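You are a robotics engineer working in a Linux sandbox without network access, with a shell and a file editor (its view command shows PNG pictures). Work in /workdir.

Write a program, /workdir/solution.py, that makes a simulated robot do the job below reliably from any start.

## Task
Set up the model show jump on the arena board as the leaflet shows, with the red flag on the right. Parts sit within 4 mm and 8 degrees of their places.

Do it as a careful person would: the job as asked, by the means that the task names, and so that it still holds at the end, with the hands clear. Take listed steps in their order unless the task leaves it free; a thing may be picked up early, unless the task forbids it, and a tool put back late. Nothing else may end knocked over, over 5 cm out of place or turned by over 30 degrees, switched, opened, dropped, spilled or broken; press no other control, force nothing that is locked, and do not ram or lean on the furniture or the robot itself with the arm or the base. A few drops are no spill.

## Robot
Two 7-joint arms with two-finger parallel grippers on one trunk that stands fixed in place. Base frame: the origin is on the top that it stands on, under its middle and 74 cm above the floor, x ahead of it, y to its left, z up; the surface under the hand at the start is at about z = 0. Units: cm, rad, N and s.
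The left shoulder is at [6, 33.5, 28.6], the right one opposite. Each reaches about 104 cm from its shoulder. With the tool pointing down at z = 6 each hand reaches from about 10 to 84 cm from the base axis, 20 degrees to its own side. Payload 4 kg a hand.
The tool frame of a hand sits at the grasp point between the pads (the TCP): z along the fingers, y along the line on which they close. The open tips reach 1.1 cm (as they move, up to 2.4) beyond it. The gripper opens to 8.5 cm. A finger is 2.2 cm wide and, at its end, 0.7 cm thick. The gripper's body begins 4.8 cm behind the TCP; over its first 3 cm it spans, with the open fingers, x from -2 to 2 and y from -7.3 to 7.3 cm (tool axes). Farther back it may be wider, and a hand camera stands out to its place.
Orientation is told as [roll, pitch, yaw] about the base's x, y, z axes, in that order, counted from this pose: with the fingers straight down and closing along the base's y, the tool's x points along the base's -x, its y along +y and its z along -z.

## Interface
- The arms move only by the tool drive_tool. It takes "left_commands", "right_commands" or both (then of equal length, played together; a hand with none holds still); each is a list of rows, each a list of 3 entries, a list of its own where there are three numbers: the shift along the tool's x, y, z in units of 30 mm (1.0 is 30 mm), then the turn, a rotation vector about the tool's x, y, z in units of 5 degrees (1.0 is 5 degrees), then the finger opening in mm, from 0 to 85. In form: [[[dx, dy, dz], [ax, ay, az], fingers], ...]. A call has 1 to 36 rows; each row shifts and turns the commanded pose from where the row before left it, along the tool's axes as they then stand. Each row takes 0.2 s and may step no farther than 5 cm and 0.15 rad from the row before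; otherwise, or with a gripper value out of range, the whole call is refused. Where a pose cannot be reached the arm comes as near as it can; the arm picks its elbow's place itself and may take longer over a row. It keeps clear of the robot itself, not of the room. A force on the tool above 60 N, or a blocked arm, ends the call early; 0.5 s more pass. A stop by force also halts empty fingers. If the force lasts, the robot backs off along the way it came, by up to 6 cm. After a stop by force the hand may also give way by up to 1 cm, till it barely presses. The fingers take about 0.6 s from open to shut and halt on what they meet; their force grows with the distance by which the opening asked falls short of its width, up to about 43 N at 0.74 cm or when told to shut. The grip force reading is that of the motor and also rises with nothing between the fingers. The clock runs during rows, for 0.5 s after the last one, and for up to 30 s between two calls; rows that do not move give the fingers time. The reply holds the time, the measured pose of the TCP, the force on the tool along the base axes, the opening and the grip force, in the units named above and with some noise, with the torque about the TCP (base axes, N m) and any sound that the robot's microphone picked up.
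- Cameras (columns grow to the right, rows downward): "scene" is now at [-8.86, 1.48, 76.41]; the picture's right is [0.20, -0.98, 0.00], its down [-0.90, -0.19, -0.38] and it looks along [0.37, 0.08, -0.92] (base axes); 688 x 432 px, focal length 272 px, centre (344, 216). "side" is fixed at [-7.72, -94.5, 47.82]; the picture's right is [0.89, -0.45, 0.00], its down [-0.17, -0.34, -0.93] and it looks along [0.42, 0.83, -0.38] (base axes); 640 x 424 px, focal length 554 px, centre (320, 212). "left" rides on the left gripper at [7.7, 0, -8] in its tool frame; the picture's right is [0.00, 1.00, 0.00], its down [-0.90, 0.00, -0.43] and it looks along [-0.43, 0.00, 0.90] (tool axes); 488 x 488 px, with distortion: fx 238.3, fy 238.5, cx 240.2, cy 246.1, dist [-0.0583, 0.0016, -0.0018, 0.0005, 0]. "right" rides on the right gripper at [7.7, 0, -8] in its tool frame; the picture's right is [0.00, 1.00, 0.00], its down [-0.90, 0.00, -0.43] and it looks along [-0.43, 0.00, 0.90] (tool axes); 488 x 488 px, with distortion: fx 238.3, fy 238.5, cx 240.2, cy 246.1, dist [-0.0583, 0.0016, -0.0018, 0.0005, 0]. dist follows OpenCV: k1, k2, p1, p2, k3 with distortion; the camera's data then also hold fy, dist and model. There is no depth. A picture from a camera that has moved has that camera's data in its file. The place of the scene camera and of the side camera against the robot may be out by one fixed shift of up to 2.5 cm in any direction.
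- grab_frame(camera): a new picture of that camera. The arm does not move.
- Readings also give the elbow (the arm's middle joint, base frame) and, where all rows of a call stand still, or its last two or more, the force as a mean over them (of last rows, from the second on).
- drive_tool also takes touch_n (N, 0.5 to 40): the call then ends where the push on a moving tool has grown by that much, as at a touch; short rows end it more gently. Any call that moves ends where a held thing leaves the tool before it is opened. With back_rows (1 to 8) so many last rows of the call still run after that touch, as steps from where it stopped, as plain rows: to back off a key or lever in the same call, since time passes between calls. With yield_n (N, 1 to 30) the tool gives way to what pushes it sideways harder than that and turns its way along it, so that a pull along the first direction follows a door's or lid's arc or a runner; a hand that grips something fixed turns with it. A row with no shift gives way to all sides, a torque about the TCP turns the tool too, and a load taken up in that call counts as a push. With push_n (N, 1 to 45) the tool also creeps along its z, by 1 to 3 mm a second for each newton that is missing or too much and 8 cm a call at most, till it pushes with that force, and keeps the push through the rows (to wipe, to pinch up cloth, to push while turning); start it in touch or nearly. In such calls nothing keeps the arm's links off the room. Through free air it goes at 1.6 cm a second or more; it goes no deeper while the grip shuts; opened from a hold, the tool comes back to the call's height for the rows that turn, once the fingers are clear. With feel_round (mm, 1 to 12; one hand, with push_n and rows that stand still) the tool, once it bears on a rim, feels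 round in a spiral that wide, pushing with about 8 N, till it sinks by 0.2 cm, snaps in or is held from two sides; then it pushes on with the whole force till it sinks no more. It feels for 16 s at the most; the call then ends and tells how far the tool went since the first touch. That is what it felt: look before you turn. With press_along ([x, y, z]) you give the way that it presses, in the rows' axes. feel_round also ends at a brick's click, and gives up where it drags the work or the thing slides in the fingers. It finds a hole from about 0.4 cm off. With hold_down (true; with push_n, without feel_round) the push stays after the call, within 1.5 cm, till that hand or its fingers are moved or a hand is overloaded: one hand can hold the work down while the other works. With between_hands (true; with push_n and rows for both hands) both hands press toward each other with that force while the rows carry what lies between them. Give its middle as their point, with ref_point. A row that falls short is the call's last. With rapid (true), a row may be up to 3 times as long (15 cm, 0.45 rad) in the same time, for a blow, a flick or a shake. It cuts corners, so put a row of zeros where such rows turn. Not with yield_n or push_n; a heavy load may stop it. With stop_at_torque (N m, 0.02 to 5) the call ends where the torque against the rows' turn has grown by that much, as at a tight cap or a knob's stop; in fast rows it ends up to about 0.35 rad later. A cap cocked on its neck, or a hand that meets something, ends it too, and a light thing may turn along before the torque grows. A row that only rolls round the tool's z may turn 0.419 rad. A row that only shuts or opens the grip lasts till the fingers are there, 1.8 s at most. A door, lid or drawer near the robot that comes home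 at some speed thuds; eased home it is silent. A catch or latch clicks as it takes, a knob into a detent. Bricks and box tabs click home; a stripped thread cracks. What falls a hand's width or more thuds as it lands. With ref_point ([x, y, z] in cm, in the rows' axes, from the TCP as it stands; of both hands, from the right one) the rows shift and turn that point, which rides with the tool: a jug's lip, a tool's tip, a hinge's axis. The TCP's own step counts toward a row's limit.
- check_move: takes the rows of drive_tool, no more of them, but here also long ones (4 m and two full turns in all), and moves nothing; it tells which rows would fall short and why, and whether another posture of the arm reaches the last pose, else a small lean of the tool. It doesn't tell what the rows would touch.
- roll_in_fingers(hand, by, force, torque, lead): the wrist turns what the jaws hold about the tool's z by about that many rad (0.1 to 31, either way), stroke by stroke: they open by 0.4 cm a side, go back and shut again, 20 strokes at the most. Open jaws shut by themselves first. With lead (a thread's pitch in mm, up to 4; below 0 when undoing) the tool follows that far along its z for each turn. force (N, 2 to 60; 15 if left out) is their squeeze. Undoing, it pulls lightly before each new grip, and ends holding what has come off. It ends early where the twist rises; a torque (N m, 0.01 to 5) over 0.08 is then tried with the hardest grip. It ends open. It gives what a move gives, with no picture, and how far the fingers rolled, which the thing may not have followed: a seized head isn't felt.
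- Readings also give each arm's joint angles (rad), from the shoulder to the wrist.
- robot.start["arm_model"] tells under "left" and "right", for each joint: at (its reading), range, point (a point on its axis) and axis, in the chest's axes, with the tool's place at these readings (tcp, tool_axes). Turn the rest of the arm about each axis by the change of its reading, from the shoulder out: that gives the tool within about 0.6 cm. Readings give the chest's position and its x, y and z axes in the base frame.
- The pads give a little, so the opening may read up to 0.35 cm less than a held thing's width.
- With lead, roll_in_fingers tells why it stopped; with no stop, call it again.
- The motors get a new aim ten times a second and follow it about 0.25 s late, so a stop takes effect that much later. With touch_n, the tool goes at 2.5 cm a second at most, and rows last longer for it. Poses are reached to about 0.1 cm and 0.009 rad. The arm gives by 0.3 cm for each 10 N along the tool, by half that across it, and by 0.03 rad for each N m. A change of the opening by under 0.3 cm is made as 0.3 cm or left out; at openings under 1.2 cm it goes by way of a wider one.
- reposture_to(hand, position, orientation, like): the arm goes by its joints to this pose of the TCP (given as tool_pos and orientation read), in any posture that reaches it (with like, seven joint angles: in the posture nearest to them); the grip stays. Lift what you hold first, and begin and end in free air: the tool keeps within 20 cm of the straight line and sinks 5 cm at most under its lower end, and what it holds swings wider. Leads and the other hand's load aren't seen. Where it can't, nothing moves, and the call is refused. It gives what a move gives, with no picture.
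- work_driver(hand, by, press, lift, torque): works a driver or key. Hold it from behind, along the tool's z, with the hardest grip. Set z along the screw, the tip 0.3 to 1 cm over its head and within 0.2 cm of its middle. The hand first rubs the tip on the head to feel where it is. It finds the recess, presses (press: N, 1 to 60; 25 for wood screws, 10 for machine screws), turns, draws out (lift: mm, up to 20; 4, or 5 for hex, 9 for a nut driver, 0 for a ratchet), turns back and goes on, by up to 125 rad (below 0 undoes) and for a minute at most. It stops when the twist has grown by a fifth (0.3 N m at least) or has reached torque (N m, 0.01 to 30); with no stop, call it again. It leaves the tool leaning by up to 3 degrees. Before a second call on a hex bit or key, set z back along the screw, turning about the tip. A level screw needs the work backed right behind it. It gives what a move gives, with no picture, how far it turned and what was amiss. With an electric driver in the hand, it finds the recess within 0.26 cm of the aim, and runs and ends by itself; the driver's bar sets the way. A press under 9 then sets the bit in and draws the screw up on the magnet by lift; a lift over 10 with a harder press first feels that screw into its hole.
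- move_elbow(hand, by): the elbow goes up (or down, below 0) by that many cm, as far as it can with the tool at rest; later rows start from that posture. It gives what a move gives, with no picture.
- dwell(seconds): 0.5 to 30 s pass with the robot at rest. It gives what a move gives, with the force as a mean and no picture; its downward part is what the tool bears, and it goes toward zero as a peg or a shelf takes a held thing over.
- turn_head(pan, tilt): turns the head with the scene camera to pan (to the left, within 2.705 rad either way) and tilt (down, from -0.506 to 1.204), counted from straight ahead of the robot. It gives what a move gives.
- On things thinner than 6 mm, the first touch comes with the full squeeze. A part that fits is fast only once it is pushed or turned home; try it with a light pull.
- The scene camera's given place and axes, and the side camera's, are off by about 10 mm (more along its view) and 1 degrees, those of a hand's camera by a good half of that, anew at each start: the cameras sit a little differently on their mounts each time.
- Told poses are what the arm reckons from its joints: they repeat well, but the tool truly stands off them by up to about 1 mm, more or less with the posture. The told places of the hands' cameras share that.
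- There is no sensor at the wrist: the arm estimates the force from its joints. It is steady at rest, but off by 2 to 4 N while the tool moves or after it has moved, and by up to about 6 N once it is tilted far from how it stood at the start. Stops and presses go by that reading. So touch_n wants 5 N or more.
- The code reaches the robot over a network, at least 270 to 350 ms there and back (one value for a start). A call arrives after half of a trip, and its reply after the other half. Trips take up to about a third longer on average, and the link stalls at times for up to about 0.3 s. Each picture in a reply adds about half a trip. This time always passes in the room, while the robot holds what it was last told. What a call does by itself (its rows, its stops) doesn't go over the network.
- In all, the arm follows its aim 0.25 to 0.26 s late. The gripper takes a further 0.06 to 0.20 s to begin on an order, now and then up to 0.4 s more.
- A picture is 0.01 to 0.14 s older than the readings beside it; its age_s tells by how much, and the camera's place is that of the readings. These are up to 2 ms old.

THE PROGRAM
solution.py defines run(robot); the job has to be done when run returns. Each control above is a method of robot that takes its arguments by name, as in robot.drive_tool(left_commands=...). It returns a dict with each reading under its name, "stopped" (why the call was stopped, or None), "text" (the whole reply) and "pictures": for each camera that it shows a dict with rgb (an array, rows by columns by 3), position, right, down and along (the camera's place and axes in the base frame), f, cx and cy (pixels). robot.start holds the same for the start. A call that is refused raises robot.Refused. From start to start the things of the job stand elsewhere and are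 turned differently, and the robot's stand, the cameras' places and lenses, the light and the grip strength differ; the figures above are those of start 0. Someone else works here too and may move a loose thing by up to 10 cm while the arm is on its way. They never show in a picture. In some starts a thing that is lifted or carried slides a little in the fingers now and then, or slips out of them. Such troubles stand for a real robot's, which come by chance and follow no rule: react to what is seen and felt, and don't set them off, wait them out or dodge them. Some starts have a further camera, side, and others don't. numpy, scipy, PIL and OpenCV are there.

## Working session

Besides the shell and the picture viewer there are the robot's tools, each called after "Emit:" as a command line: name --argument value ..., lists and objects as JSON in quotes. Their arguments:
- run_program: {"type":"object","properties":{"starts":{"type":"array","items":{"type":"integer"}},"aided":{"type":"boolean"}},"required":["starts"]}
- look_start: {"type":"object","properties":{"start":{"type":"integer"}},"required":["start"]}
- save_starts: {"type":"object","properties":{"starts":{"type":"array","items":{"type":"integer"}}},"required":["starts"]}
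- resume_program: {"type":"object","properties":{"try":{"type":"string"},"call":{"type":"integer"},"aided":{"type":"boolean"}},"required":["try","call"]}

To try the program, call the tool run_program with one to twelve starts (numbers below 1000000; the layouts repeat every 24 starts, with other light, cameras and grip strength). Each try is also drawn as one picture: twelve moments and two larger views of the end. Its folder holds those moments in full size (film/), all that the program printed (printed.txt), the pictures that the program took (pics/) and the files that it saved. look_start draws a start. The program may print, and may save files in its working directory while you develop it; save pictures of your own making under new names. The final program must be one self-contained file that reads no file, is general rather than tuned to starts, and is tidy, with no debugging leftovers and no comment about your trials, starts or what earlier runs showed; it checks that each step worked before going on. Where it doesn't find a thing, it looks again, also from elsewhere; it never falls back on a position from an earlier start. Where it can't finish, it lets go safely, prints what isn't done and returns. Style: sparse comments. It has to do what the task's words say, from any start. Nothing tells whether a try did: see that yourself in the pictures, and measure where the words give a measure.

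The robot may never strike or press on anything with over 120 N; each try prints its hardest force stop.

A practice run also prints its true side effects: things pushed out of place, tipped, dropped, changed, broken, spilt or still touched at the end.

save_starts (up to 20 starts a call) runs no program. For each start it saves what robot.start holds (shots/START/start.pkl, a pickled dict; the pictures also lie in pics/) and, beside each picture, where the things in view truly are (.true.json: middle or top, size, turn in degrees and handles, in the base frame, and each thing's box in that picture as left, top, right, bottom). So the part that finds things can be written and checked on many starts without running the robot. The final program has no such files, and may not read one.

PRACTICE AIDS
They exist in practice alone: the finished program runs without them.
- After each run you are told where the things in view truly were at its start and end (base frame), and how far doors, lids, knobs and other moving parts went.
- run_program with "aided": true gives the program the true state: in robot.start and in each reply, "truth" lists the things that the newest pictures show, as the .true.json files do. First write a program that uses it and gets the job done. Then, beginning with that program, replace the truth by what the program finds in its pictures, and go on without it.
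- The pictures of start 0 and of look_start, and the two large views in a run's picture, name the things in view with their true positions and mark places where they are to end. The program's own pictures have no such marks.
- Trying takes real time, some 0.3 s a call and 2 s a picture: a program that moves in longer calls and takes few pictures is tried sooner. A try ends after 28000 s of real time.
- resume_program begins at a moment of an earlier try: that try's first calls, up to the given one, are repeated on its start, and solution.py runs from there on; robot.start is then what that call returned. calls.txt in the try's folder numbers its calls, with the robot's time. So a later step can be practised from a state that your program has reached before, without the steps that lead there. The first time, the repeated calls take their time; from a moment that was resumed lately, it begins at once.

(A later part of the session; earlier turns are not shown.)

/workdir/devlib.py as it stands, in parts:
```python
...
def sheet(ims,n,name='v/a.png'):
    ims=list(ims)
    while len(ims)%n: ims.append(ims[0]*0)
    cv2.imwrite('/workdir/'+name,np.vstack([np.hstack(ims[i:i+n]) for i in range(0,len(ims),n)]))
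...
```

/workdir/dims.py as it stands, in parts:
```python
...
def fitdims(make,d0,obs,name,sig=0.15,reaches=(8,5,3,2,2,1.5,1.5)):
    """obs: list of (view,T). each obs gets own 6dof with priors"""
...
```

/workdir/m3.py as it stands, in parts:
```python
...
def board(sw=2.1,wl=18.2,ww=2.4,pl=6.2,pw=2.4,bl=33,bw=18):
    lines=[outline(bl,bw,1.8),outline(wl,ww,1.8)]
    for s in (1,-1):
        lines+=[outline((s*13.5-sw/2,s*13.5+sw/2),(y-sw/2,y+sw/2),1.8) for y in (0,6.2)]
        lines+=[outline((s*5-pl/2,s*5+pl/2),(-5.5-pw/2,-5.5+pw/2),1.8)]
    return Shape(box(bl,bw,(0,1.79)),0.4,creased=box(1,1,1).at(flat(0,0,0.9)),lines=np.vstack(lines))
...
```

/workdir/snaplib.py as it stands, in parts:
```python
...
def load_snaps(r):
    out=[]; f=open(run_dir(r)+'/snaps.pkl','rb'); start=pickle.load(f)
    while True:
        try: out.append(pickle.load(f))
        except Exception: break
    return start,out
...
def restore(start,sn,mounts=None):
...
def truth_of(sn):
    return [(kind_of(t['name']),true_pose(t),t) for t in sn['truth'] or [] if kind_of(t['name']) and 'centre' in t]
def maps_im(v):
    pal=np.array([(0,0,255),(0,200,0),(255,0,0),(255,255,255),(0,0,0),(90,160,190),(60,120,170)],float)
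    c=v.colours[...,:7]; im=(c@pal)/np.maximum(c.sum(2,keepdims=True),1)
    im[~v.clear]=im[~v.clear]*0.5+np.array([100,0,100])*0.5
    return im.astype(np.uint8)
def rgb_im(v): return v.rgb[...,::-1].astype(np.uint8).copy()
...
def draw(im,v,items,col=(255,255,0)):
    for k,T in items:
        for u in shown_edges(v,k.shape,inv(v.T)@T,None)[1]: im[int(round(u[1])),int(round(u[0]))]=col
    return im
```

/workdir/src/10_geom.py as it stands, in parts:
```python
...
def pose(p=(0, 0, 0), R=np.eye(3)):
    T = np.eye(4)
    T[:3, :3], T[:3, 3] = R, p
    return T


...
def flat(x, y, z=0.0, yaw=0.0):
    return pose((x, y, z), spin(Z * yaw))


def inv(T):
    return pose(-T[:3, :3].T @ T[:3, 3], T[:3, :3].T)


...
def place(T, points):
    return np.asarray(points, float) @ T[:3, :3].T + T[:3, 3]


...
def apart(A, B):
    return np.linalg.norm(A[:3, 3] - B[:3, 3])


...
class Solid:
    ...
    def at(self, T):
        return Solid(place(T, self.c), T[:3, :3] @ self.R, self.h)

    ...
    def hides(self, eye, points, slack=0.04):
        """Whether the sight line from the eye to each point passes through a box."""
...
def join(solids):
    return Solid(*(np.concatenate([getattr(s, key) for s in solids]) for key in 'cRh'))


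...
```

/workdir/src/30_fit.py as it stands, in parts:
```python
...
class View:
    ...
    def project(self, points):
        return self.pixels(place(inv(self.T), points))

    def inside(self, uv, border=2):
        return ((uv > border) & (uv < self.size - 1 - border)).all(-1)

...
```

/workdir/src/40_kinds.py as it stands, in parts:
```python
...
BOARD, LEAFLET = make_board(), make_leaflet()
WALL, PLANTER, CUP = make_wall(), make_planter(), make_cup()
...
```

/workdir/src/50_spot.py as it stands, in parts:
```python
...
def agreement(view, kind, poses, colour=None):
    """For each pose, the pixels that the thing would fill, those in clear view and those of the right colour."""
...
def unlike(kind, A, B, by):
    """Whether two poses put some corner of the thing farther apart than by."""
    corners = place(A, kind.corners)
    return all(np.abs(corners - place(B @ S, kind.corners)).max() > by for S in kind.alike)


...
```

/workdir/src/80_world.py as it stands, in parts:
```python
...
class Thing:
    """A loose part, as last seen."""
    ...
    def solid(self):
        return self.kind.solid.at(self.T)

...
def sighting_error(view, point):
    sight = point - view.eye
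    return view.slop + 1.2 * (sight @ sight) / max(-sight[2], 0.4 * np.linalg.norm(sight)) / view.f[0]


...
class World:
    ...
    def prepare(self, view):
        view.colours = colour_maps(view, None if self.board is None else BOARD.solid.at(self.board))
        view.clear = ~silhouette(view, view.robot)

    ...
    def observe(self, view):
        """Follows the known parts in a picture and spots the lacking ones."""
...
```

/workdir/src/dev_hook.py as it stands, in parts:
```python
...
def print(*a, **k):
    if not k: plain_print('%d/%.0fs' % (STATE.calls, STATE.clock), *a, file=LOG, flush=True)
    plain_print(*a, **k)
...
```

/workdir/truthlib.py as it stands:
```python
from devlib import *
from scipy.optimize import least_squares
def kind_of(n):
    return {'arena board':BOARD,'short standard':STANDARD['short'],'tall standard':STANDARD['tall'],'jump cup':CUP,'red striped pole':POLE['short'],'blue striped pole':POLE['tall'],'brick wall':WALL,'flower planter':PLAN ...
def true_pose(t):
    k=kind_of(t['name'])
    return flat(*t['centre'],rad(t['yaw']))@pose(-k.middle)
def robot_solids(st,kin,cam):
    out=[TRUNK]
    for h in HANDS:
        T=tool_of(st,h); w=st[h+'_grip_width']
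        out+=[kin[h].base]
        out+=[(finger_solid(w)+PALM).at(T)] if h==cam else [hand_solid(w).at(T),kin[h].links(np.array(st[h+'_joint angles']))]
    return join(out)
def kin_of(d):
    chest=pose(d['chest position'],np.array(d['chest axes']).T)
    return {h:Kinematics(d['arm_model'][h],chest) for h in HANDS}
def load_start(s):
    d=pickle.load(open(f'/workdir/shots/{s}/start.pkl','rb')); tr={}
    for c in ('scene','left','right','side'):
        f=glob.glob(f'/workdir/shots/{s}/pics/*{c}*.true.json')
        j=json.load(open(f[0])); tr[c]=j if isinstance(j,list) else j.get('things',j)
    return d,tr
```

```bash
cd /workdir && export OMP_NUM_THREADS=1
python - <<'E'
from snaplib import *
start,S=load_snaps(10)
for t in S[32]['truth']: print(t)
print(len(S)); 
for i,s in enumerate(S[:24]): print(i,s['cam'],s['call'],s['where'][-3:])
E
awk -F/ '$1<150' runs/010_start16/log.txt | grep -v "drive\|repos" | cut -c1-260; cat dims.py | head -70
```

```text
{'name': 'arena board', 'centre': [31.0, 2.0, 0.9], 'size': [33.0, 18.0, 1.8], 'yaw': -90.0, 'tilt': 0, 'foot_top_z': [0.0, 1.8]}
{'name': 'short standard', 'centre': [46.5, 35.2, 6.6], 'size': [2.0, 2.0, 12.2], 'yaw': -88.0, 'tilt': 0, 'foot_top_z': [0.5, 12.7]}
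{'name': 'jump cup', 'centre': [20.1, -19.8, 0.8], 'size': [4.3, 2.2, 1.6], 'yaw': -61.0, 'tilt': 0, 'foot_top_z': [0.0, 1.6]}
{'name': 'short standard', 'centre': [46.9, 24.0, 6.6], 'size': [2.0, 2.0, 12.2], 'yaw': -88.0, 'tilt': 0, 'foot_top_z': [0.5, 12.7]}
{'name': 'jump cup', 'centre': [44.6, -5.9, 0.8], 'size': [4.3, 2.2, 1.6], 'yaw': -56.0, 'tilt': 0, 'foot_top_z': [0.0, 1.6]}
{'name': 'red striped pole', 'centre': [24.7, 39.0, 1.8], 'size': [24.5, 1.2, 1.2], 'yaw': -91.0, 'tilt': 11, 'foot_top_z': [1.1, 2.5]}
{'name': 'tall standard', 'centre': [46.2, 40.8, 8.6], 'size': [2.0, 2.0, 16.2], 'yaw': -88.0, 'tilt': 0, 'foot_top_z': [0.5, 16.7]}
{'name': 'jump cup', 'centre': [41.3, -37.2, 0.8], 'size': [4.3, 2.2, 1.6], 'yaw': 103.0, 'tilt': 0, 'foot_top_z': [0.0, 1.6]}
{'name': 'tall standard', 'centre': [46.7, 29.6, 8.6], 'size': [2.0, 2.0, 16.2], 'yaw': -88.0, 'tilt': 0, 'foot_top_z': [0.5, 16.7]}
{'name': 'jump cup', 'centre': [31.5, -33.7, 0.8], 'size': [4.3, 2.2, 1.6], 'yaw': -86.0, 'tilt': 0, 'foot_top_z': [0.0, 1.6]}
{'name': 'blue striped pole', 'centre': [29.7, 39.0, 1.8], 'size': [24.5, 1.2, 1.2], 'yaw': -91.0, 'tilt': 11, 'foot_top_z': [1.1, 2.5]}
{'name': 'brick wall', 'centre': [31.0, 1.9, 3.8], 'size': [18.0, 2.2, 5.0], 'yaw': 90.0, 'tilt': 0, 'foot_top_z': [1.3, 6.3]}
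{'name': 'flower planter', 'centre': [25.5, 7.0, 2.9], 'size': [6.0, 2.2, 3.1], 'yaw': -90.0, 'tilt': 0, 'foot_top_z': [1.3, 4.4]}
{'name': 'white flag', 'centre': [43.2, -12.1, 3.0], 'size': [4.0, 2.1, 6.0], 'yaw': -80.0, 'tilt': 0, 'foot_top_z': [0.0, 6.0]}
{'name': 'flower planter', 'centre': [25.5, -3.1, 2.9], 'size': [6.0, 2.2, 3.1], 'yaw': 90.0, 'tilt': 0, 'foot_top_z': [1.3, 4.4]}
{'name': 'red flag', 'centre': [58.2, -29.8, 3.0], 'size': [4.0, 2.1, 6.0], 'yaw': 46.0, 'tilt': 0, 'foot_top_z': [0.0, 6.0]}
86
0 scene 1 ['_run_code', '<module>', 'survey']
1 left 5 ['survey', 'calibrate', 'look_from']
2 left 7 ['survey', 'calibrate', 'look_from']
3 left 9 ['survey', 'calibrate', 'look_from']
4 left 11 ['survey', 'calibrate', 'look_from']
5 right 17 ['survey', 'calibrate', 'look_from']
6 right 25 ['survey', 'calibrate', 'look_from']
7 right 27 ['survey', 'calibrate', 'look_from']
8 right 29 ['survey', 'calibrate', 'look_from']
9 scene 36 ['_run_code', '<module>', 'survey']
10 right 38 ['search', 'look_at', 'look_from']
11 right 41 ['search', 'look_at', 'look_from']
12 left 50 ['search', 'look_at', 'look_from']
13 left 52 ['search', 'look_at', 'look_from']
14 left 54 ['search', 'look_at', 'look_from']
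15 left 62 ['search', 'look_at', 'look_from']
16 left 65 ['search', 'look_at', 'look_from']
17 right 68 ['_run_code', '<module>', 'approach']
18 right 78 ['<module>', 'fit_in', 'sight_slot']
19 right 81 ['<module>', 'fit_in', 'sight_slot']
20 right 90 ['_run_code', '<module>', 'fit_in']
21 right 92 ['_run_code', '<module>', 'approach']
22 right 102 ['_run_code', '<module>', 'approach']
23 right 104 ['_run_code', '<module>', 'approach']
1/0s PIC 0 scene _run_code><module>>survey
1/0s find_board [33.79  2.3   1.67] y-90.8 t0.9 (0.6s)
5/14s PIC 1 left survey>calibrate>look_from
5/14s find_board [30.74  1.24 -0.33] y-90.5 t0.7 (0.6s)
7/19s PIC 2 left survey>calibrate>look_from
7/19s find_board [31.75  1.69 -0.39] y-90.5 t0.4 (0.7s)
9/23s PIC 3 left survey>calibrate>look_from
9/23s find_board [31.47  2.6  -0.49] y-90.3 t0.5 (0.6s)
11/27s PIC 4 left survey>calibrate>look_from
11/27s find_board [30.45  2.67 -0.27] y-90.5 t0.4 (0.7s)
11/27s fit_mount (array([ 0.246,  0.541, -0.181]), array([ 0.002,  0.736, -0.039]), '[30.97  1.99  0.  ] y-90.1 t0.0') (0.3s)
17/46s PIC 5 right survey>calibrate>look_from
17/46s find_board [30.48  1.49  0.48] y-90.1 t0.3 (0.7s)
25/68s PIC 6 right survey>calibrate>look_from
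25/68s find_board [30.52  2.24  0.51] y-90.1 t0.4 (0.7s)
27/75s PIC 7 right survey>calibrate>look_from
27/75s find_board [31.19  1.51  0.54] y-90.1 t0.1 (0.7s)
29/80s PIC 8 right survey>calibrate>look_from
29/80s find_board [31.22  2.26  0.5 ] y-90.2 t0.2 (0.8s)
29/80s fit_mount (array([-0.32 , -0.028,  0.627]), array([-0.225, -0.06 ,  0.247]), '[30.85  1.88  0.  ] y-90.4 t0.0') (0.3s)
36/96s PIC 9 scene _run_code><module>>survey
36/96s find_board [33.79  2.3   1.67] y-90.8 t1.0 (0.8s)
36/96s fit_mount (array([0.338, 1.721, 0.053]), array([-1.095,  0.045, -0.465]), '[30.85  1.88  0.  ] y-90.4 t0.0') (0.1s)
36/96s observe ('lack', ['wall', 'short standard', 'tall standard', 'cup', 'red flag'], [('planter', '[ 16.84 -13.02   0.04] y19.8 t0.0', 0.22, 0), ('cup', '[ 19.54 -18.91  -0.03] y-61.0 t0.0', 0.26, 0), ('blue pole', '[29.73 39.    1.77] y89.0 t0.0', 0.35, 0)
36/96s observe ('lack', ['wall', 'short standard', 'tall standard', 'cup', 'red flag'], [('planter', '[ 16.8  -12.95   0.08] y19.4 t0.0', 0.21, 0), ('cup', '[ 19.48 -18.89  -0.05] y-60.5 t0.0', 0.2, 0), ('planter', '[ 48.37 -18.97   0.05] y80.5 t0.0', 0.18, 0)
36/96s observe ('lack', ['wall', 'short standard', 'tall standard', 'cup', 'red flag'], [('blue pole', '[29.67 39.03  1.77] y89.1 t0.0', 0.44, 0), ('short standard', '[46.9  24.07  0.5 ] y93.2 t0.1', 0.19, 0), ('white flag', '[ 43.02 -11.21   0.01] y-77.7 t0.0
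36/96s observe ('lack', ['wall', 'short standard', 'tall standard', 'cup', 'red flag'], [('white flag', '[ 43.04 -11.16   0.  ] y-79.1 t0.0', 0.25, 0), ('cup', '[44.06 -5.02 -0.06] y-55.7 t0.0', 0.23, 0), ('cup', '[ 31.38 -32.62   0.02] y-86.8 t0.0', 0.44, 0)]
36/96s observe ('lack', ['wall', 'short standard', 'tall standard', 'cup', 'red flag'], [('planter', '[ 16.64 -13.02   0.15] y19.4 t0.1', 0.19, 0), ('cup', '[ 19.29 -18.96  -0.04] y-61.0 t0.0', 0.18, 0), ('planter', '[ 48.13 -19.17   0.07] y80.6 t0.0', 0.2, 0)
36/96s observe ('lack', ['wall', 'short standard', 'tall standard', 'cup', 'red flag'], [('planter', '[ 16.68 -13.02   0.16] y19.8 t0.1', 0.23, 0), ('blue pole', '[29.8  38.89  1.74] y88.8 t0.0', 0.4, 0), ('red pole', '[24.8  39.    1.76] y-91.2 t0.0', 0.41, 0
36/96s observe ('lack', ['wall', 'short standard', 'tall standard', 'cup', 'red flag'], [('planter', '[ 48.12 -19.22   0.12] y80.5 t0.0', 0.19, 0), ('white flag', '[ 42.83 -11.43  -0.  ] y-83.3 t0.1', 0.15, 0), ('cup', '[43.88 -5.18 -0.08] y-55.9 t0.0', 0.16, 
36/96s observe ('lack', ['wall', 'short standard', 'tall standard', 'cup', 'red flag'], [('short standard', '[47.   23.86  0.49] y92.8 t0.1', 0.21, 0), ('tall standard', '[46.82 29.46  0.49] y92.0 t0.0', 0.21, 0)]) (0.8s)
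36/96s observe ('lack', ['wall'], [('tall standard', '[46.51 40.72  0.51] y1.0 t0.0', 1.34, 0), ('short standard', '[46.79 35.26  0.51] y-170.5 t0.0', 1.32, 0), ('red flag', '[ 57.09 -30.81  -0.01] y42.1 t0.0', 1.37, 0), ('cup', '[ 41.15 -38.32   0.01] y106.0 
38/112s PIC 10 right search>look_at>look_from
38/112s observe ('lack', ['wall'], [('planter', '[ 48.06 -18.99   0.15] y80.3 t0.0', 0.18, 0), ('red flag', '[ 57.14 -30.56   0.  ] y42.9 t0.0', 0.21, 0), ('white flag', '[ 42.75 -11.05  -0.  ] y-83.4 t0.0', 0.2, 0)]) (0.4s)
41/123s PIC 11 right search>look_at>look_from
41/123s observe ('lack', ['wall'], [('blue pole', '[29.83 38.99  1.77] y88.6 t0.0', 0.17, 0), ('short standard', '[46.99 23.86  0.48] y92.7 t0.1', 0.28, 0), ('tall standard', '[46.76 29.49  0.53] y91.9 t0.1', 0.22, 0), ('tall standard', '[46.4  40.73  0.53] y1
50/147s PIC 12 left search>look_at>look_from
50/147s observe ('lack', ['wall'], [('red pole', '[24.62 39.03  1.76] y-91.1 t0.0', 0.44, 0), ('short standard', '[46.87 24.09  0.5 ] y92.6 t0.1', 0.17, 0), ('tall standard', '[46.63 29.7   0.52] y91.6 t0.0', 0.19, 0)]) (0.2s)
52/156s PIC 13 left search>look_at>look_from
52/156s observe ('lack', ['wall'], []) (0.1s)
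54/161s PIC 14 left search>look_at>look_from
54/161s observe ('lack', ['wall'], [('red pole', '[24.74 39.02  1.76] y-91.0 t0.0', 0.26, 0)]) (0.1s)
62/177s PIC 15 left search>look_at>look_from
62/177s observe ('lack', ['wall'], []) (0.1s)
65/190s PIC 16 left search>look_at>look_from
65/190s observe ('lack', [], [('planter', '[ 16.95 -12.96   0.15] y19.8 t0.1', 0.2, 0), ('cup', '[ 19.59 -18.87  -0.07] y-61.3 t0.0', 0.2, 0), ('planter', '[ 48.47 -18.97   0.14] y80.6 t0.0', 0.2, 0), ('cup', '[ 31.49 -32.59   0.04] y-85.5 t0.0', 0.25, 0), ('c
65/190s choose ('wall', '[ 24.48 -47.51  -0.09] y116.8 t0.1', 'right', 'w', 2.2, '[ 24.63 -47.79   4.77] y-63.2 t12.0', 'the wall', 'cost 1.6') (0.1s)
68/204s PIC 17 right _run_code><module>>approach
68/204s observe ('lack', [], [('cup', '[ 31.27 -32.54   0.03] y-86.4 t0.0', 0.25, 0), ('cup', '[ 41.38 -38.24  -0.02] y101.8 t0.0', 0.24, 0), ('wall', '[ 24.23 -47.55  -0.18] y116.7 t0.1', 0.12, 0)]) (0.7s)
68/204s choose ('wall', '[ 24.23 -47.55  -0.18] y116.7 t0.1', 'right', 'w', 2.2, '[ 24.38 -47.82   4.68] y-63.3 t12.0', 'the wall', 'cost 0.4') (0.1s)
78/228s PIC 18 right <module>>fit_in>sight_slot
78/228s see_load ('score 0.85', 'moved', array([-0.04,  0.11, -0.26]), array([ 0.1, -0.5,  0.2])) (0.2s)
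78/228s see_board [30.79  1.93 -0.01] y-90.4 t0.1 (0.1s)
78/228s sight_slot [30.9   1.78  6.06] y-90.2 t11.4 (0.2s)
81/231s PIC 19 right <module>>fit_in>sight_slot
81/231s see_load ('score 0.81', 'moved', array([0.03, 0.02, 0.04]), array([0. , 0. , 0.1])) (0.0s)
81/231s see_board [30.78  1.94 -0.03] y-90.4 t0.1 (0.1s)
81/231s sight_slot [30.92  1.8   6.09] y-90.1 t11.4 (0.1s)
86/239s lower short -0.02 (0.0s)
90/244s PIC 20 right _run_code><module>>fit_in
90/244s see_board [30.77  1.93 -0.  ] y-90.3 t0.1 (0.1s)
90/244s see_slot ('the wall', True) (0.0s)
90/244s choose ('planter', '[ 48.47 -18.97   0.14] y80.6 t0.0', 'right', 'w', 6.0, '[ 48.47 -18.97   2.62] y-9.4 t0.0', 'the right planter', 'cost 0.4') (0.1s)
92/249s PIC 21 right _run_code><module>>approach
92/249s observe ('lack', [], [('planter', '[ 48.26 -19.1    0.22] y80.1 t0.0', 0.1, 0), ('cup', '[43.96 -5.01 -0.07] y-56.3 t0.0', 0.2, 0), ('red flag', '[ 57.32 -30.69   0.04] y45.2 t0.1', 0.11, 0), ('cup', '[ 41.16 -38.52  -0.05] y101.9 t0.0', 0.24, 0), ('wh
92/249s choose ('planter', '[ 48.26 -19.1    0.22] y80.1 t0.0', 'right', 'w', 6.0, '[ 48.26 -19.1    2.71] y-9.9 t0.0', 'the right planter', 'cost -0.4') (0.1s)
100/264s Trying again: the fingers missed the planter.
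100/264s choose ('planter', '[ 48.26 -19.1    0.22] y80.1 t0.0', 'right', 'w', 6.0, '[ 48.26 -19.1    2.71] y-9.9 t0.0', 'the right planter', 'cost -0.4') (0.1s)
102/266s PIC 22 right _run_code><module>>approach
102/266s observe ('lack', [], [('cup', '[43.94 -5.   -0.04] y-56.3 t0.0', 0.18, 0), ('red flag', '[ 57.32 -30.71   0.05] y45.1 t0.1', 0.11, 0), ('cup', '[ 41.16 -38.57  -0.04] y102.4 t0.0', 0.24, 0), ('planter', '[ 51.21 -12.17   0.12] y81.2 t0.0', 0.12, 0)]) 
102/266s choose ('planter', '[ 51.21 -12.17   0.12] y81.2 t0.0', 'right', 'w', 6.0, '[ 51.21 -12.17   2.6 ] y-8.8 t0.0', 'the right planter', 'cost 0.3') (0.1s)
104/269s PIC 23 right _run_code><module>>approach
104/269s observe ('lack', ['white flag'], [('cup', '[43.9  -5.04 -0.04] y-55.9 t0.0', 0.18, 0), ('white flag', '[ 42.88 -11.08   0.01] y-78.9 t0.0', 0.26, 1), ('planter', '[ 51.22 -12.19   0.2 ] y81.2 t0.0', 0.1, 0)]) (0.2s)
104/269s choose ('planter', '[ 51.22 -12.19   0.2 ] y81.2 t0.0', 'right', 'w', 6.0, '[ 51.22 -12.19   2.68] y-8.8 t0.0', 'the right planter', 'cost -0.4') (0.1s)
120/303s PIC 24 right <module>>fit_in>sight_slot
120/303s see_load ('score 0.74', 'moved', array([0.07, 0.  , 0.03]), array([-0. ,  0.1,  0.1])) (0.2s)
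120/303s see_board [30.92  2.    0.03] y-90.3 t0.1 (0.1s)
120/303s sight_slot [25.44 -2.96  4.06] y179.8 t0.1 (0.3s)
123/306s PIC 25 right <module>>fit_in>sight_slot
123/306s see_load ('score 0.85', 'moved', array([-0.01,  0.  , -0.03]), array([-0.1,  0.2,  0.1])) (0.0s)
123/306s see_board [30.94  1.99  0.02] y-90.3 t0.1 (0.0s)
123/306s sight_slot [25.44 -2.97  4.03] y179.8 t0.3 (0.1s)
128/313s lower short 0.35 (0.0s)
132/316s PIC 26 right <module>>fit_in>sight_slot
132/316s see_load ('score 0.79', 'moved', array([-0.  ,  0.  , -0.02]), array([-0. ,  0.2,  0.1])) (0.0s)
132/316s see_board [30.95  2.01  0.02] y-90.4 t0.1 (0.0s)
132/316s sight_slot [25.44 -2.95  4.  ] y179.8 t0.4 (0.1s)
137/323s lower short 0.48 (0.0s)
142/334s PIC 27 right _run_code><module>>fit_in
142/334s see_board [30.92  1.94  0.01] y-90.2 t0.1 (0.1s)
142/334s see_slot ('the right planter', True) (0.0s)
142/334s choose ('planter', '[ 16.95 -12.96   0.15] y19.8 t0.1', 'left', 'w', 2.2, '[ 16.95 -12.96   3.84] y19.8 t0.0', 'the left planter', 'cost 2.7') (0.5s)
146/354s PIC 28 left _run_code><module>>approach
146/354s observe ('lack', ['white flag'], [('planter', '[ 16.89 -13.09   0.19] y19.8 t0.1', 0.11, 0), ('cup', '[ 19.56 -19.03  -0.07] y-60.6 t0.0', 0.12, 0), ('white flag', '[ 42.88 -11.08   0.01] y-78.9 t0.0', 0.26, 1)]) (0.1s)
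146/354s choose ('planter', '[ 16.89 -13.09   0.19] y19.8 t0.1', 'left', 'w', 2.2, '[ 16.89 -13.09   3.88] y19.8 t0.0', 'the left planter', 'cost 1.4') (0.2s)
from devlib import *
from scipy.spatial import cKDTree
L6=pickle.load(open('runs/006_start16/log.pkl','rb'))
L8={e['name']:e for e in pickle.load(open('runs/008_start16/log.pkl','rb'))}
M=pickle.load(open('mounts16.pkl','rb'))
def V(e):
    v=View(e['pic'],M[e['cam']]); h=e['cam']
    v.robot=(finger_solid(e['state'][h+'_grip_width'])+PALM).grown(0.15).at(tool_of(e['state'],h)); return v
def fitdims(make,d0,obs,name,sig=0.15,reaches=(8,5,3,2,2,1.5,1.5)):
    """obs: list of (view,T). each obs gets own 6dof with priors"""
    keys=list(d0); d=np.array([d0[k] for k in keys],float); nd=len(d)
    s=np.concatenate([np.full(nd,sig)]+[[.3,.3,.05,.004,.004,.05]]*len(obs))
    x=np.zeros(len(s))
    for reach in reaches:
        dd=d+x[:nd]*sig; sh=make(**dict(zip(keys,dd)))
        pert=[make(**dict(zip(keys,dd+1e-3*e))) for e in np.eye(nd)]
        Js,rs,ws=[],[],[]
        for i,(v,T) in enumerate(obs):
            xi=(x*s)[nd+6*i:nd+6*i+6]; Mx=lambda xi:inv(v.T)@T@nudge(xi)
            m=match_edges(v,sh,Mx(xi),v.robot.at(inv(v.T)),reach)
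            f=lambda Mm,p:((v.pixels(place(Mm,p))-m.uv)*m.normal).sum(1)
            r=f(Mx(xi),m.p); J=np.zeros((len(r),len(s)))
            for k in range(6): J[:,nd+6*i+k]=(f(Mx(xi+1e-5*np.eye(6)[k]),m.p)-r)/1e-5*s[nd+6*i+k]
            for k,p in enumerate(pert):
                pp=p.edges(inv(Mx(xi))[:3,3])[0]; dist,j=cKDTree(pp).query(m.p)
                J[:,k]=np.where(dist<0.005,(f(Mx(xi),pp[j])-r)/1e-3*sig,0)*(reach<6)
            Js.append(J);rs.append(r);ws.append(m.weight)
        J,r,wt=np.vstack(Js),np.concatenate(rs),np.concatenate(ws); step=0*x
        for _ in range(6):
            w=4*wt/(1+((r+J@step)/(0.3*reach))**2)**2/max(1,reach/2)
            H=J.T@(w[:,None]*J)+np.eye(len(x)); step=-np.linalg.solve(H,J.T@(w*r)+x)
        x+=step
    dd=d+x[:nd]*sig; sp=np.sqrt(np.diag(np.linalg.inv(H)))[:nd]*sig
    print(name,' '.join('%s=%.3f(%.3f)'%t for t in zip(keys,dd,sp)))
    sh=make(**dict(zip(keys,dd)))
    return [overlay(v,[(sh,T@nudge((x*s)[nd+6*i:nd+6*i+6]),(0,0,255) if 'flag' not in name else (255,0,0))],size=400,gamma=.7,blocks=v.robot) for i,(v,T) in enumerate(obs)]
def back(x,y,yaw,d,z=0): return flat(x,y,z,rad(yaw))@flat(-d,0)
def cup(o,i,h,l,co,ci,ch,f):
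    o,i,co,ci=o/2,i/2,co/2,ci/2
    s=join([box((a*i,a*o),2*o,(0,h)) for a in(1,-1)]+[box(2*o,(a*i,a*o),(0,h)) for a in(1,-1)]+[box((o-.1,l),(a*ci,a*co),(0,ch)) for a in(1,-1)]+[box((o-.1,l),2*co,(0,f))])
    return Shape(s,0.2)
def flag(w,h,r,top,lo,tip,tz):
    return Shape(box(w,w,(0,h)),0.2,lines=[[(0.17,0,top),(tip,0,tz)],[(0.3,0,lo),(tip,0,tz)]],rods=[((0,0,h),(0,0,lo),r)])
def std(w,sh,pw,top,a,lo,hi):
    lines=[]
    for k in range(4):
        c=np.array([(w/2,-a/2,lo),(w/2,a/2,lo),(w/2,a/2,hi),(w/2,-a/2,hi)])@spin(Z*k*np.pi/2).T
        lines+=list(np.stack([c,np.roll(c,-1,0)],1))
    return Shape(box(w,w,(0,sh))+box(pw,pw,(sh-.5,top)),0.25,lines=lines)
def plant(l,w,h): return Shape(box(l,w,(0,h)),0.25)
def wall(l,w,h,c): return Shape(box(l,w,(0,h)),0.4,lines=outline(l,w,c))
if __name__=='__main__':
    ims=[]
    C=back(31.5,-33.7,-86,1.05)
    ims+=fitdims(cup,dict(o=2.18,i=1.55,h=1.6,l=3.19,co=1.8,ci=1.5,ch=1.25,f=.25),[(V(L8['pre_cup']),C),(V(L8['pre_cup']),back(41.3,-37.2,103,1.05)),(V(L8['held_cup']),shifted(C,3.07*Z)),(V(L8['held_cup']),back(41.3,-37.2,103,1.05)),(V(L8['held_flag']),back(44.6,-5.9,-56,1.05))],'cup')
    F=back(58.2,-29.8,46,.98)
    ims+=fitdims(flag,dict(w=2.1,h=1.6,r=.175,top=5.95,lo=3.5,tip=3.0,tz=4.7),[(V(L6[i]),F) for i in range(19,23)]+[(V(L8['held_flag']),back(43.2,-12.1,-80,.98,3))],'flag')
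    sheet(ims,5,'v/a.png'); ims=[]
    S=flat(46.9,24.05,.5,rad(-88))
    ims+=fitdims(std,dict(w=2,sh=7.5,pw=1.4,top=12.05,a=1.1,lo=2.3,hi=6.4),[(V(L6[i]),S) for i in (37,38,39)]+[(V(L8['held_std']),shifted(S,5.05*Z)),(V(L8['foot']),flat(38,2,10.9+.2)),(V(L8['set_cup']),flat(31,15.5,.6)),(V(L8['set_std']),flat(31,15.5,.6))],'short')
    S=flat(46.7,29.6,.5,rad(-88))
    ims+=fitdims(std,dict(w=2,sh=10.5,pw=1.4,top=16.05,a=1.1,lo=2.3,hi=9.4),[(V(L6[i]),S) for i in (37,38,39)],'tall')
    ims+=fitdims(plant,dict(l=6,w=2.2,h=2.2),[(V(L6[i]),flat(48.4,-18.9,0,rad(-99))) for i in (23,24)],'planter')
    ims+=fitdims(wall,dict(l=18,w=2.2,h=5,c=4.75),[(V(L6[i]),flat(24.5,-47.5,0,rad(117))) for i in (25,26)],'wall')
    sheet(ims,5,'v/b.png')
```

```bash
cd /workdir && export OMP_NUM_THREADS=1 && cat > reg.py <<'E'
"""regression: tracking and spotting of true parts in recorded pictures. usage: reg.py mode run..."""
from snaplib import *
def cases(run):
    start,S=load_snaps(run)
    first=next((s for s in S if s['margin']<3),S[-1])
    for i,sn in enumerate(S):
        if not sn['truth'] or any(a['load'] for a in sn['arms'].values()): continue
        job,arm,v=restore(start,sn,first if sn['margin']>3 else None); w=job.world
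        if sn['margin']>3: w.board,w.house,w.leaflet=first['board'],first['house'],first['leaflet']
        tr=[(k,T,t) for k,T,t in truth_of(sn) if k is not BOARD]
        placed=[s for s in w.slots if s.filled]
        tr=[(k,T,t) for k,T,t in tr if not any(s.kind is k and apart(w.board@s.at,T)<1.5 for s in placed) and (t['tilt']<5 or 'pole' in k.name)]
        yield i,job,v,tr
def vis(v,w,k,T,tr):
    p=place(T,k.points); n=k.areas@T[:3,:3].T; a=np.maximum(((v.eye-p)*n).sum(1),0)
    b=join([v.robot]+w.placed()+[kk.solid.at(TT) for kk,TT,t in tr if TT is not T])
    ok=v.inside(v.project(p),3)&(place(inv(v.T),p)[:,2]>3)&~b.hides(v.eye,p)
    return (a*ok).sum()/a.sum(), agreement(v,k,T)[0][0]
if __name__=='__main__':
    mode=sys.argv[1]; ims=[]; n=bad=0; rng=np.random.default_rng(0); t0=time.time(); npic=0
    for run in map(int,sys.argv[2:]):
        for i,job,v,tr in cases(run):
            w=job.world; npic+=1
            if mode=='track':
                w.loose=[Thing(k,pose(T[:3,3])@flat(*rng.normal(0,.15,2),0,rng.normal(0,.1/max(2,k.radius)))@pose(-T[:3,3])@T,2.0 if v.slop else 0.5) for k,T,t in tr]
                w.lacking=lambda:[]
            else: w.loose=[]
            w.observe(v)
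            for k,T,t in tr:
                share,px=vis(v,w,k,T,tr); err=sighting_error(v,T[:3,3])
                m=[x for x in w.loose if x.kind is k and not unlike(k,x.T,T,0.5+1.2*err)]
                got=[x for x in m if x.view is v]
                wrong=[x for x in w.loose if x.kind is k and x.view is v and apart(x.T,T)<4 and x not in m]
                lost=mode=='track' and (not m or m[0].doubt)
                if share>0.85 and err<(0.45 if not v.slop else 1.5) or wrong or lost:
                    n+=1
                    if not got:
                        bad+=1; print(run,i,k.name,'WRONG' if wrong else 'LOST' if lost else 'missed','share %.2f px %d err %.2f'%(share,px,err))
                        c=v.project(place(T,k.middle)); h=max(30,1.3*k.radius*v.f[0]/np.linalg.norm(T[:3,3]-v.eye))
                        A=np.array([[100/h,0,100-100/h*c[0]],[0,100/h,100-100/h*c[1]]]); w.prepare(v)
                        a=cv2.warpAffine(draw(rgb_im(v),v,[(x.kind,x.T) for x in wrong]),A,(200,200),flags=cv2.INTER_CUBIC); cv2.putText(a,'%d/%d %s'%(run,i,k.name),(2,12),0,.45,(255,0,0))
                        ims+=[a,cv2.warpAffine(maps_im(v),A,(200,200))]
            for x in w.loose:
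                if x.view is v and not any(k is x.kind and apart(x.T,T)<4 for k,T,t in tr): print(run,i,'FALSE',x.kind.name,x.T[:3,3])
    print(bad,'of',n,'%.1fs a picture'%((time.time()-t0)/npic))
    if ims: sheet(ims[:64],8)
E
python reg.py track 10; cp v/a.png v/b.png; python reg.py spot 10
```

```text
10 23 white flag LOST share 1.00 px 1249 err 0.16
10 32 tall standard LOST share 1.00 px 1747 err 0.14
10 36 tall standard LOST share 1.00 px 1720 err 0.14
10 43 cup LOST share 1.00 px 693 err 0.25
10 68 cup LOST share 1.00 px 315 err 0.31
10 69 white flag LOST share 1.00 px 359 err 0.21
10 70 white flag LOST share 1.00 px 369 err 0.21
7 of 178 0.4s a picture
10 0 FALSE short standard [ 19.64  -40.166   0.512]
10 3 planter missed share 0.91 px 615 err 0.36
10 6 short standard WRONG share 0.62 px 1285 err 0.34
10 8 FALSE white flag [24.543 32.025  0.001]
10 14 FALSE blue pole [-65.667  -7.011   1.757]
10 22 cup missed share 0.87 px 761 err 0.45
10 23 cup missed share 0.86 px 1270 err 0.17
10 23 white flag missed share 1.00 px 1249 err 0.16
10 32 tall standard missed share 1.00 px 1747 err 0.14
10 32 FALSE red pole [24.59  32.065  1.807]
10 32 FALSE blue pole [29.606 31.979  1.819]
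10 36 tall standard missed share 1.00 px 1720 err 0.14
10 39 cup missed share 0.90 px 803 err 0.19
10 39 white flag WRONG share 1.00 px 645 err 0.18
10 43 cup missed share 1.00 px 693 err 0.25
10 43 white flag missed share 1.00 px 682 err 0.25
10 49 cup missed share 1.00 px 1200 err 0.23
10 49 white flag missed share 0.93 px 938 err 0.25
10 63 cup missed share 0.96 px 505 err 0.26
10 63 white flag missed share 1.00 px 532 err 0.24
10 68 cup missed share 1.00 px 315 err 0.31
10 68 FALSE tall standard [42.722 -3.031  0.509]
10 69 white flag missed share 1.00 px 359 err 0.21
10 69 FALSE tall standard [42.513 -3.051  0.498]
10 70 cup missed share 1.00 px 514 err 0.20
10 70 white flag missed share 1.00 px 369 err 0.21
10 73 white flag WRONG share 1.00 px 510 err 0.18
20 of 179 1.2s a picture
```

View /workdir/v/a.png

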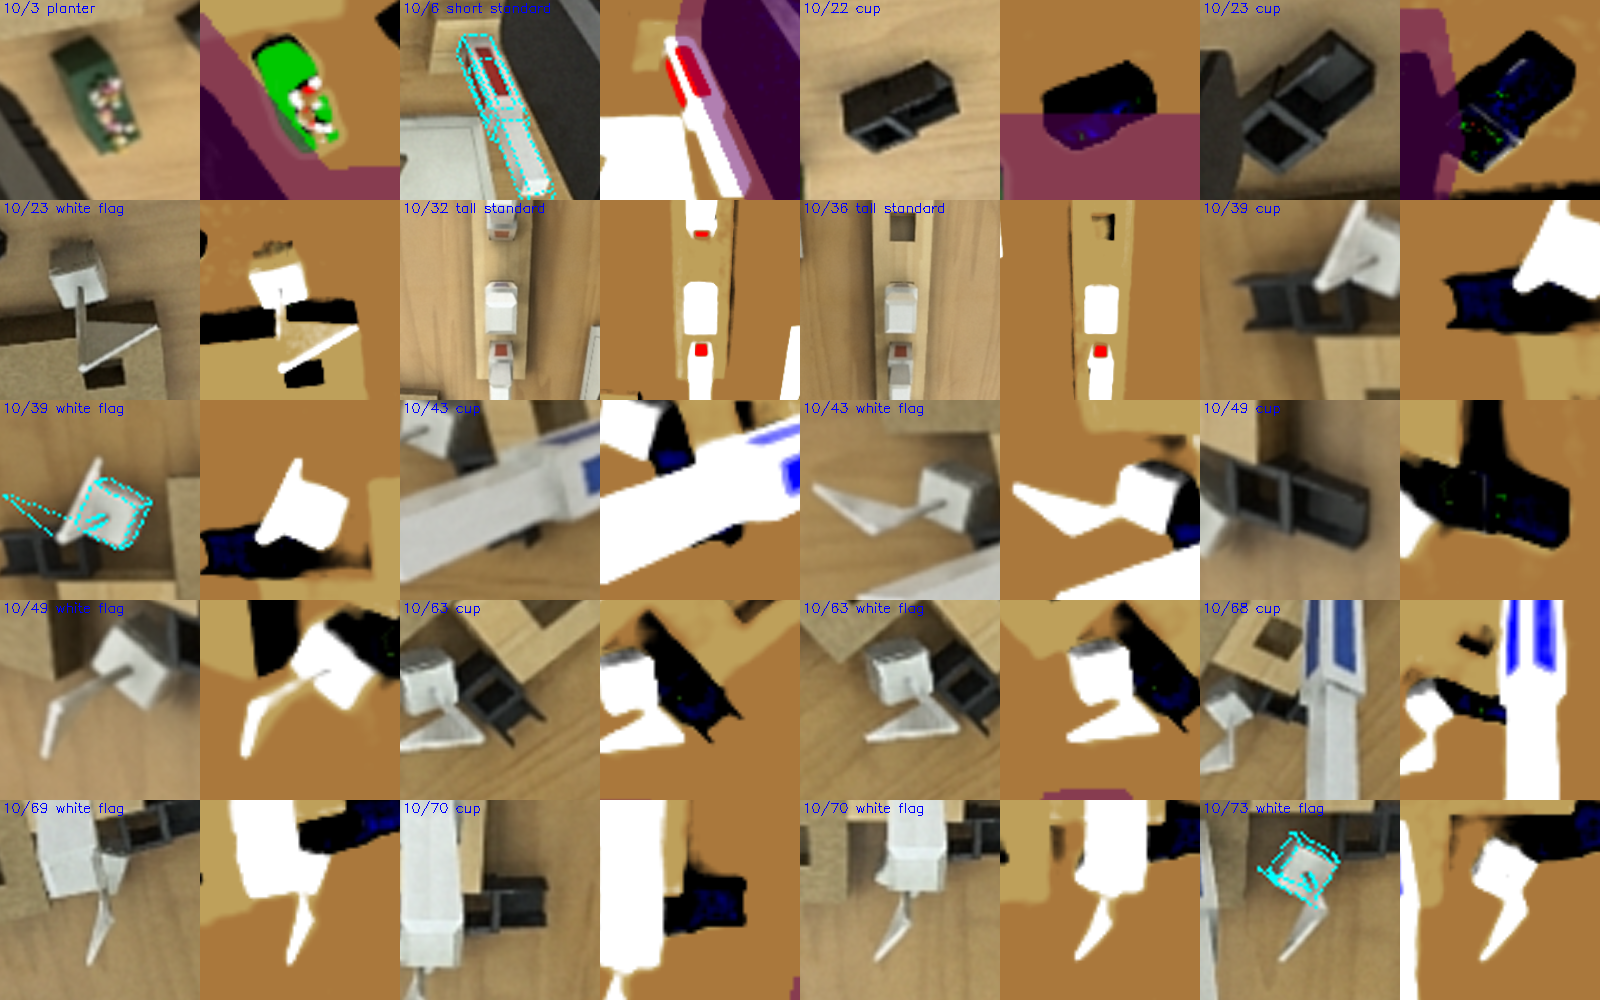

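```bash
cd /workdir && export OMP_NUM_THREADS=1 && cat > t8.py <<'E'
from dims import *
from snaplib import *
start,S=load_snaps(10)
def obs(i,kind,near):
    job,arm,v=restore(start,S[i])
    return v,min([T for k,T,t in truth_of(S[i]) if k is kind],key=lambda T:np.linalg.norm(T[:2,3]-near))
ims=fitdims(plant,dict(l=6,w=2.2,h=2.2),[obs(21,PLANTER,(48,-19)),obs(22,PLANTER,(51,-12)),obs(23,PLANTER,(51,-12)),obs(28,PLANTER,(17,-13)),obs(10,PLANTER,(48,-19))],'planter')
ims+=fitdims(wall,dict(l=18,w=2.2,h=5,c=4.75),[obs(17,WALL,(0,0)),obs(16,WALL,(0,0))],'wall')
sheet(ims,4)
import json
P=[]
for s in range(24):
    d,tr=load_start(s)
    for c in tr:
        for t in tr[c]:
            if kind_of(t['name']) and 'centre' in t: P.append(t['centre'])
P=np.array(P); print(P.min(0),P.max(0),np.linalg.norm(P[:,:2],axis=1).max())
E
python t8.py; grep -n "feel\|felt" runs/010_start16/log.txt | cut -c1-1500 | head -3
```

```text
planter l=6.045(0.016) w=2.221(0.009) h=2.086(0.030)
wall l=17.944(0.083) w=2.177(0.013) h=4.857(0.035) c=4.821(0.037)
[ -8.5 -67.7   0.8] [70.6 65.4  8.6] 78.31711179557121
```

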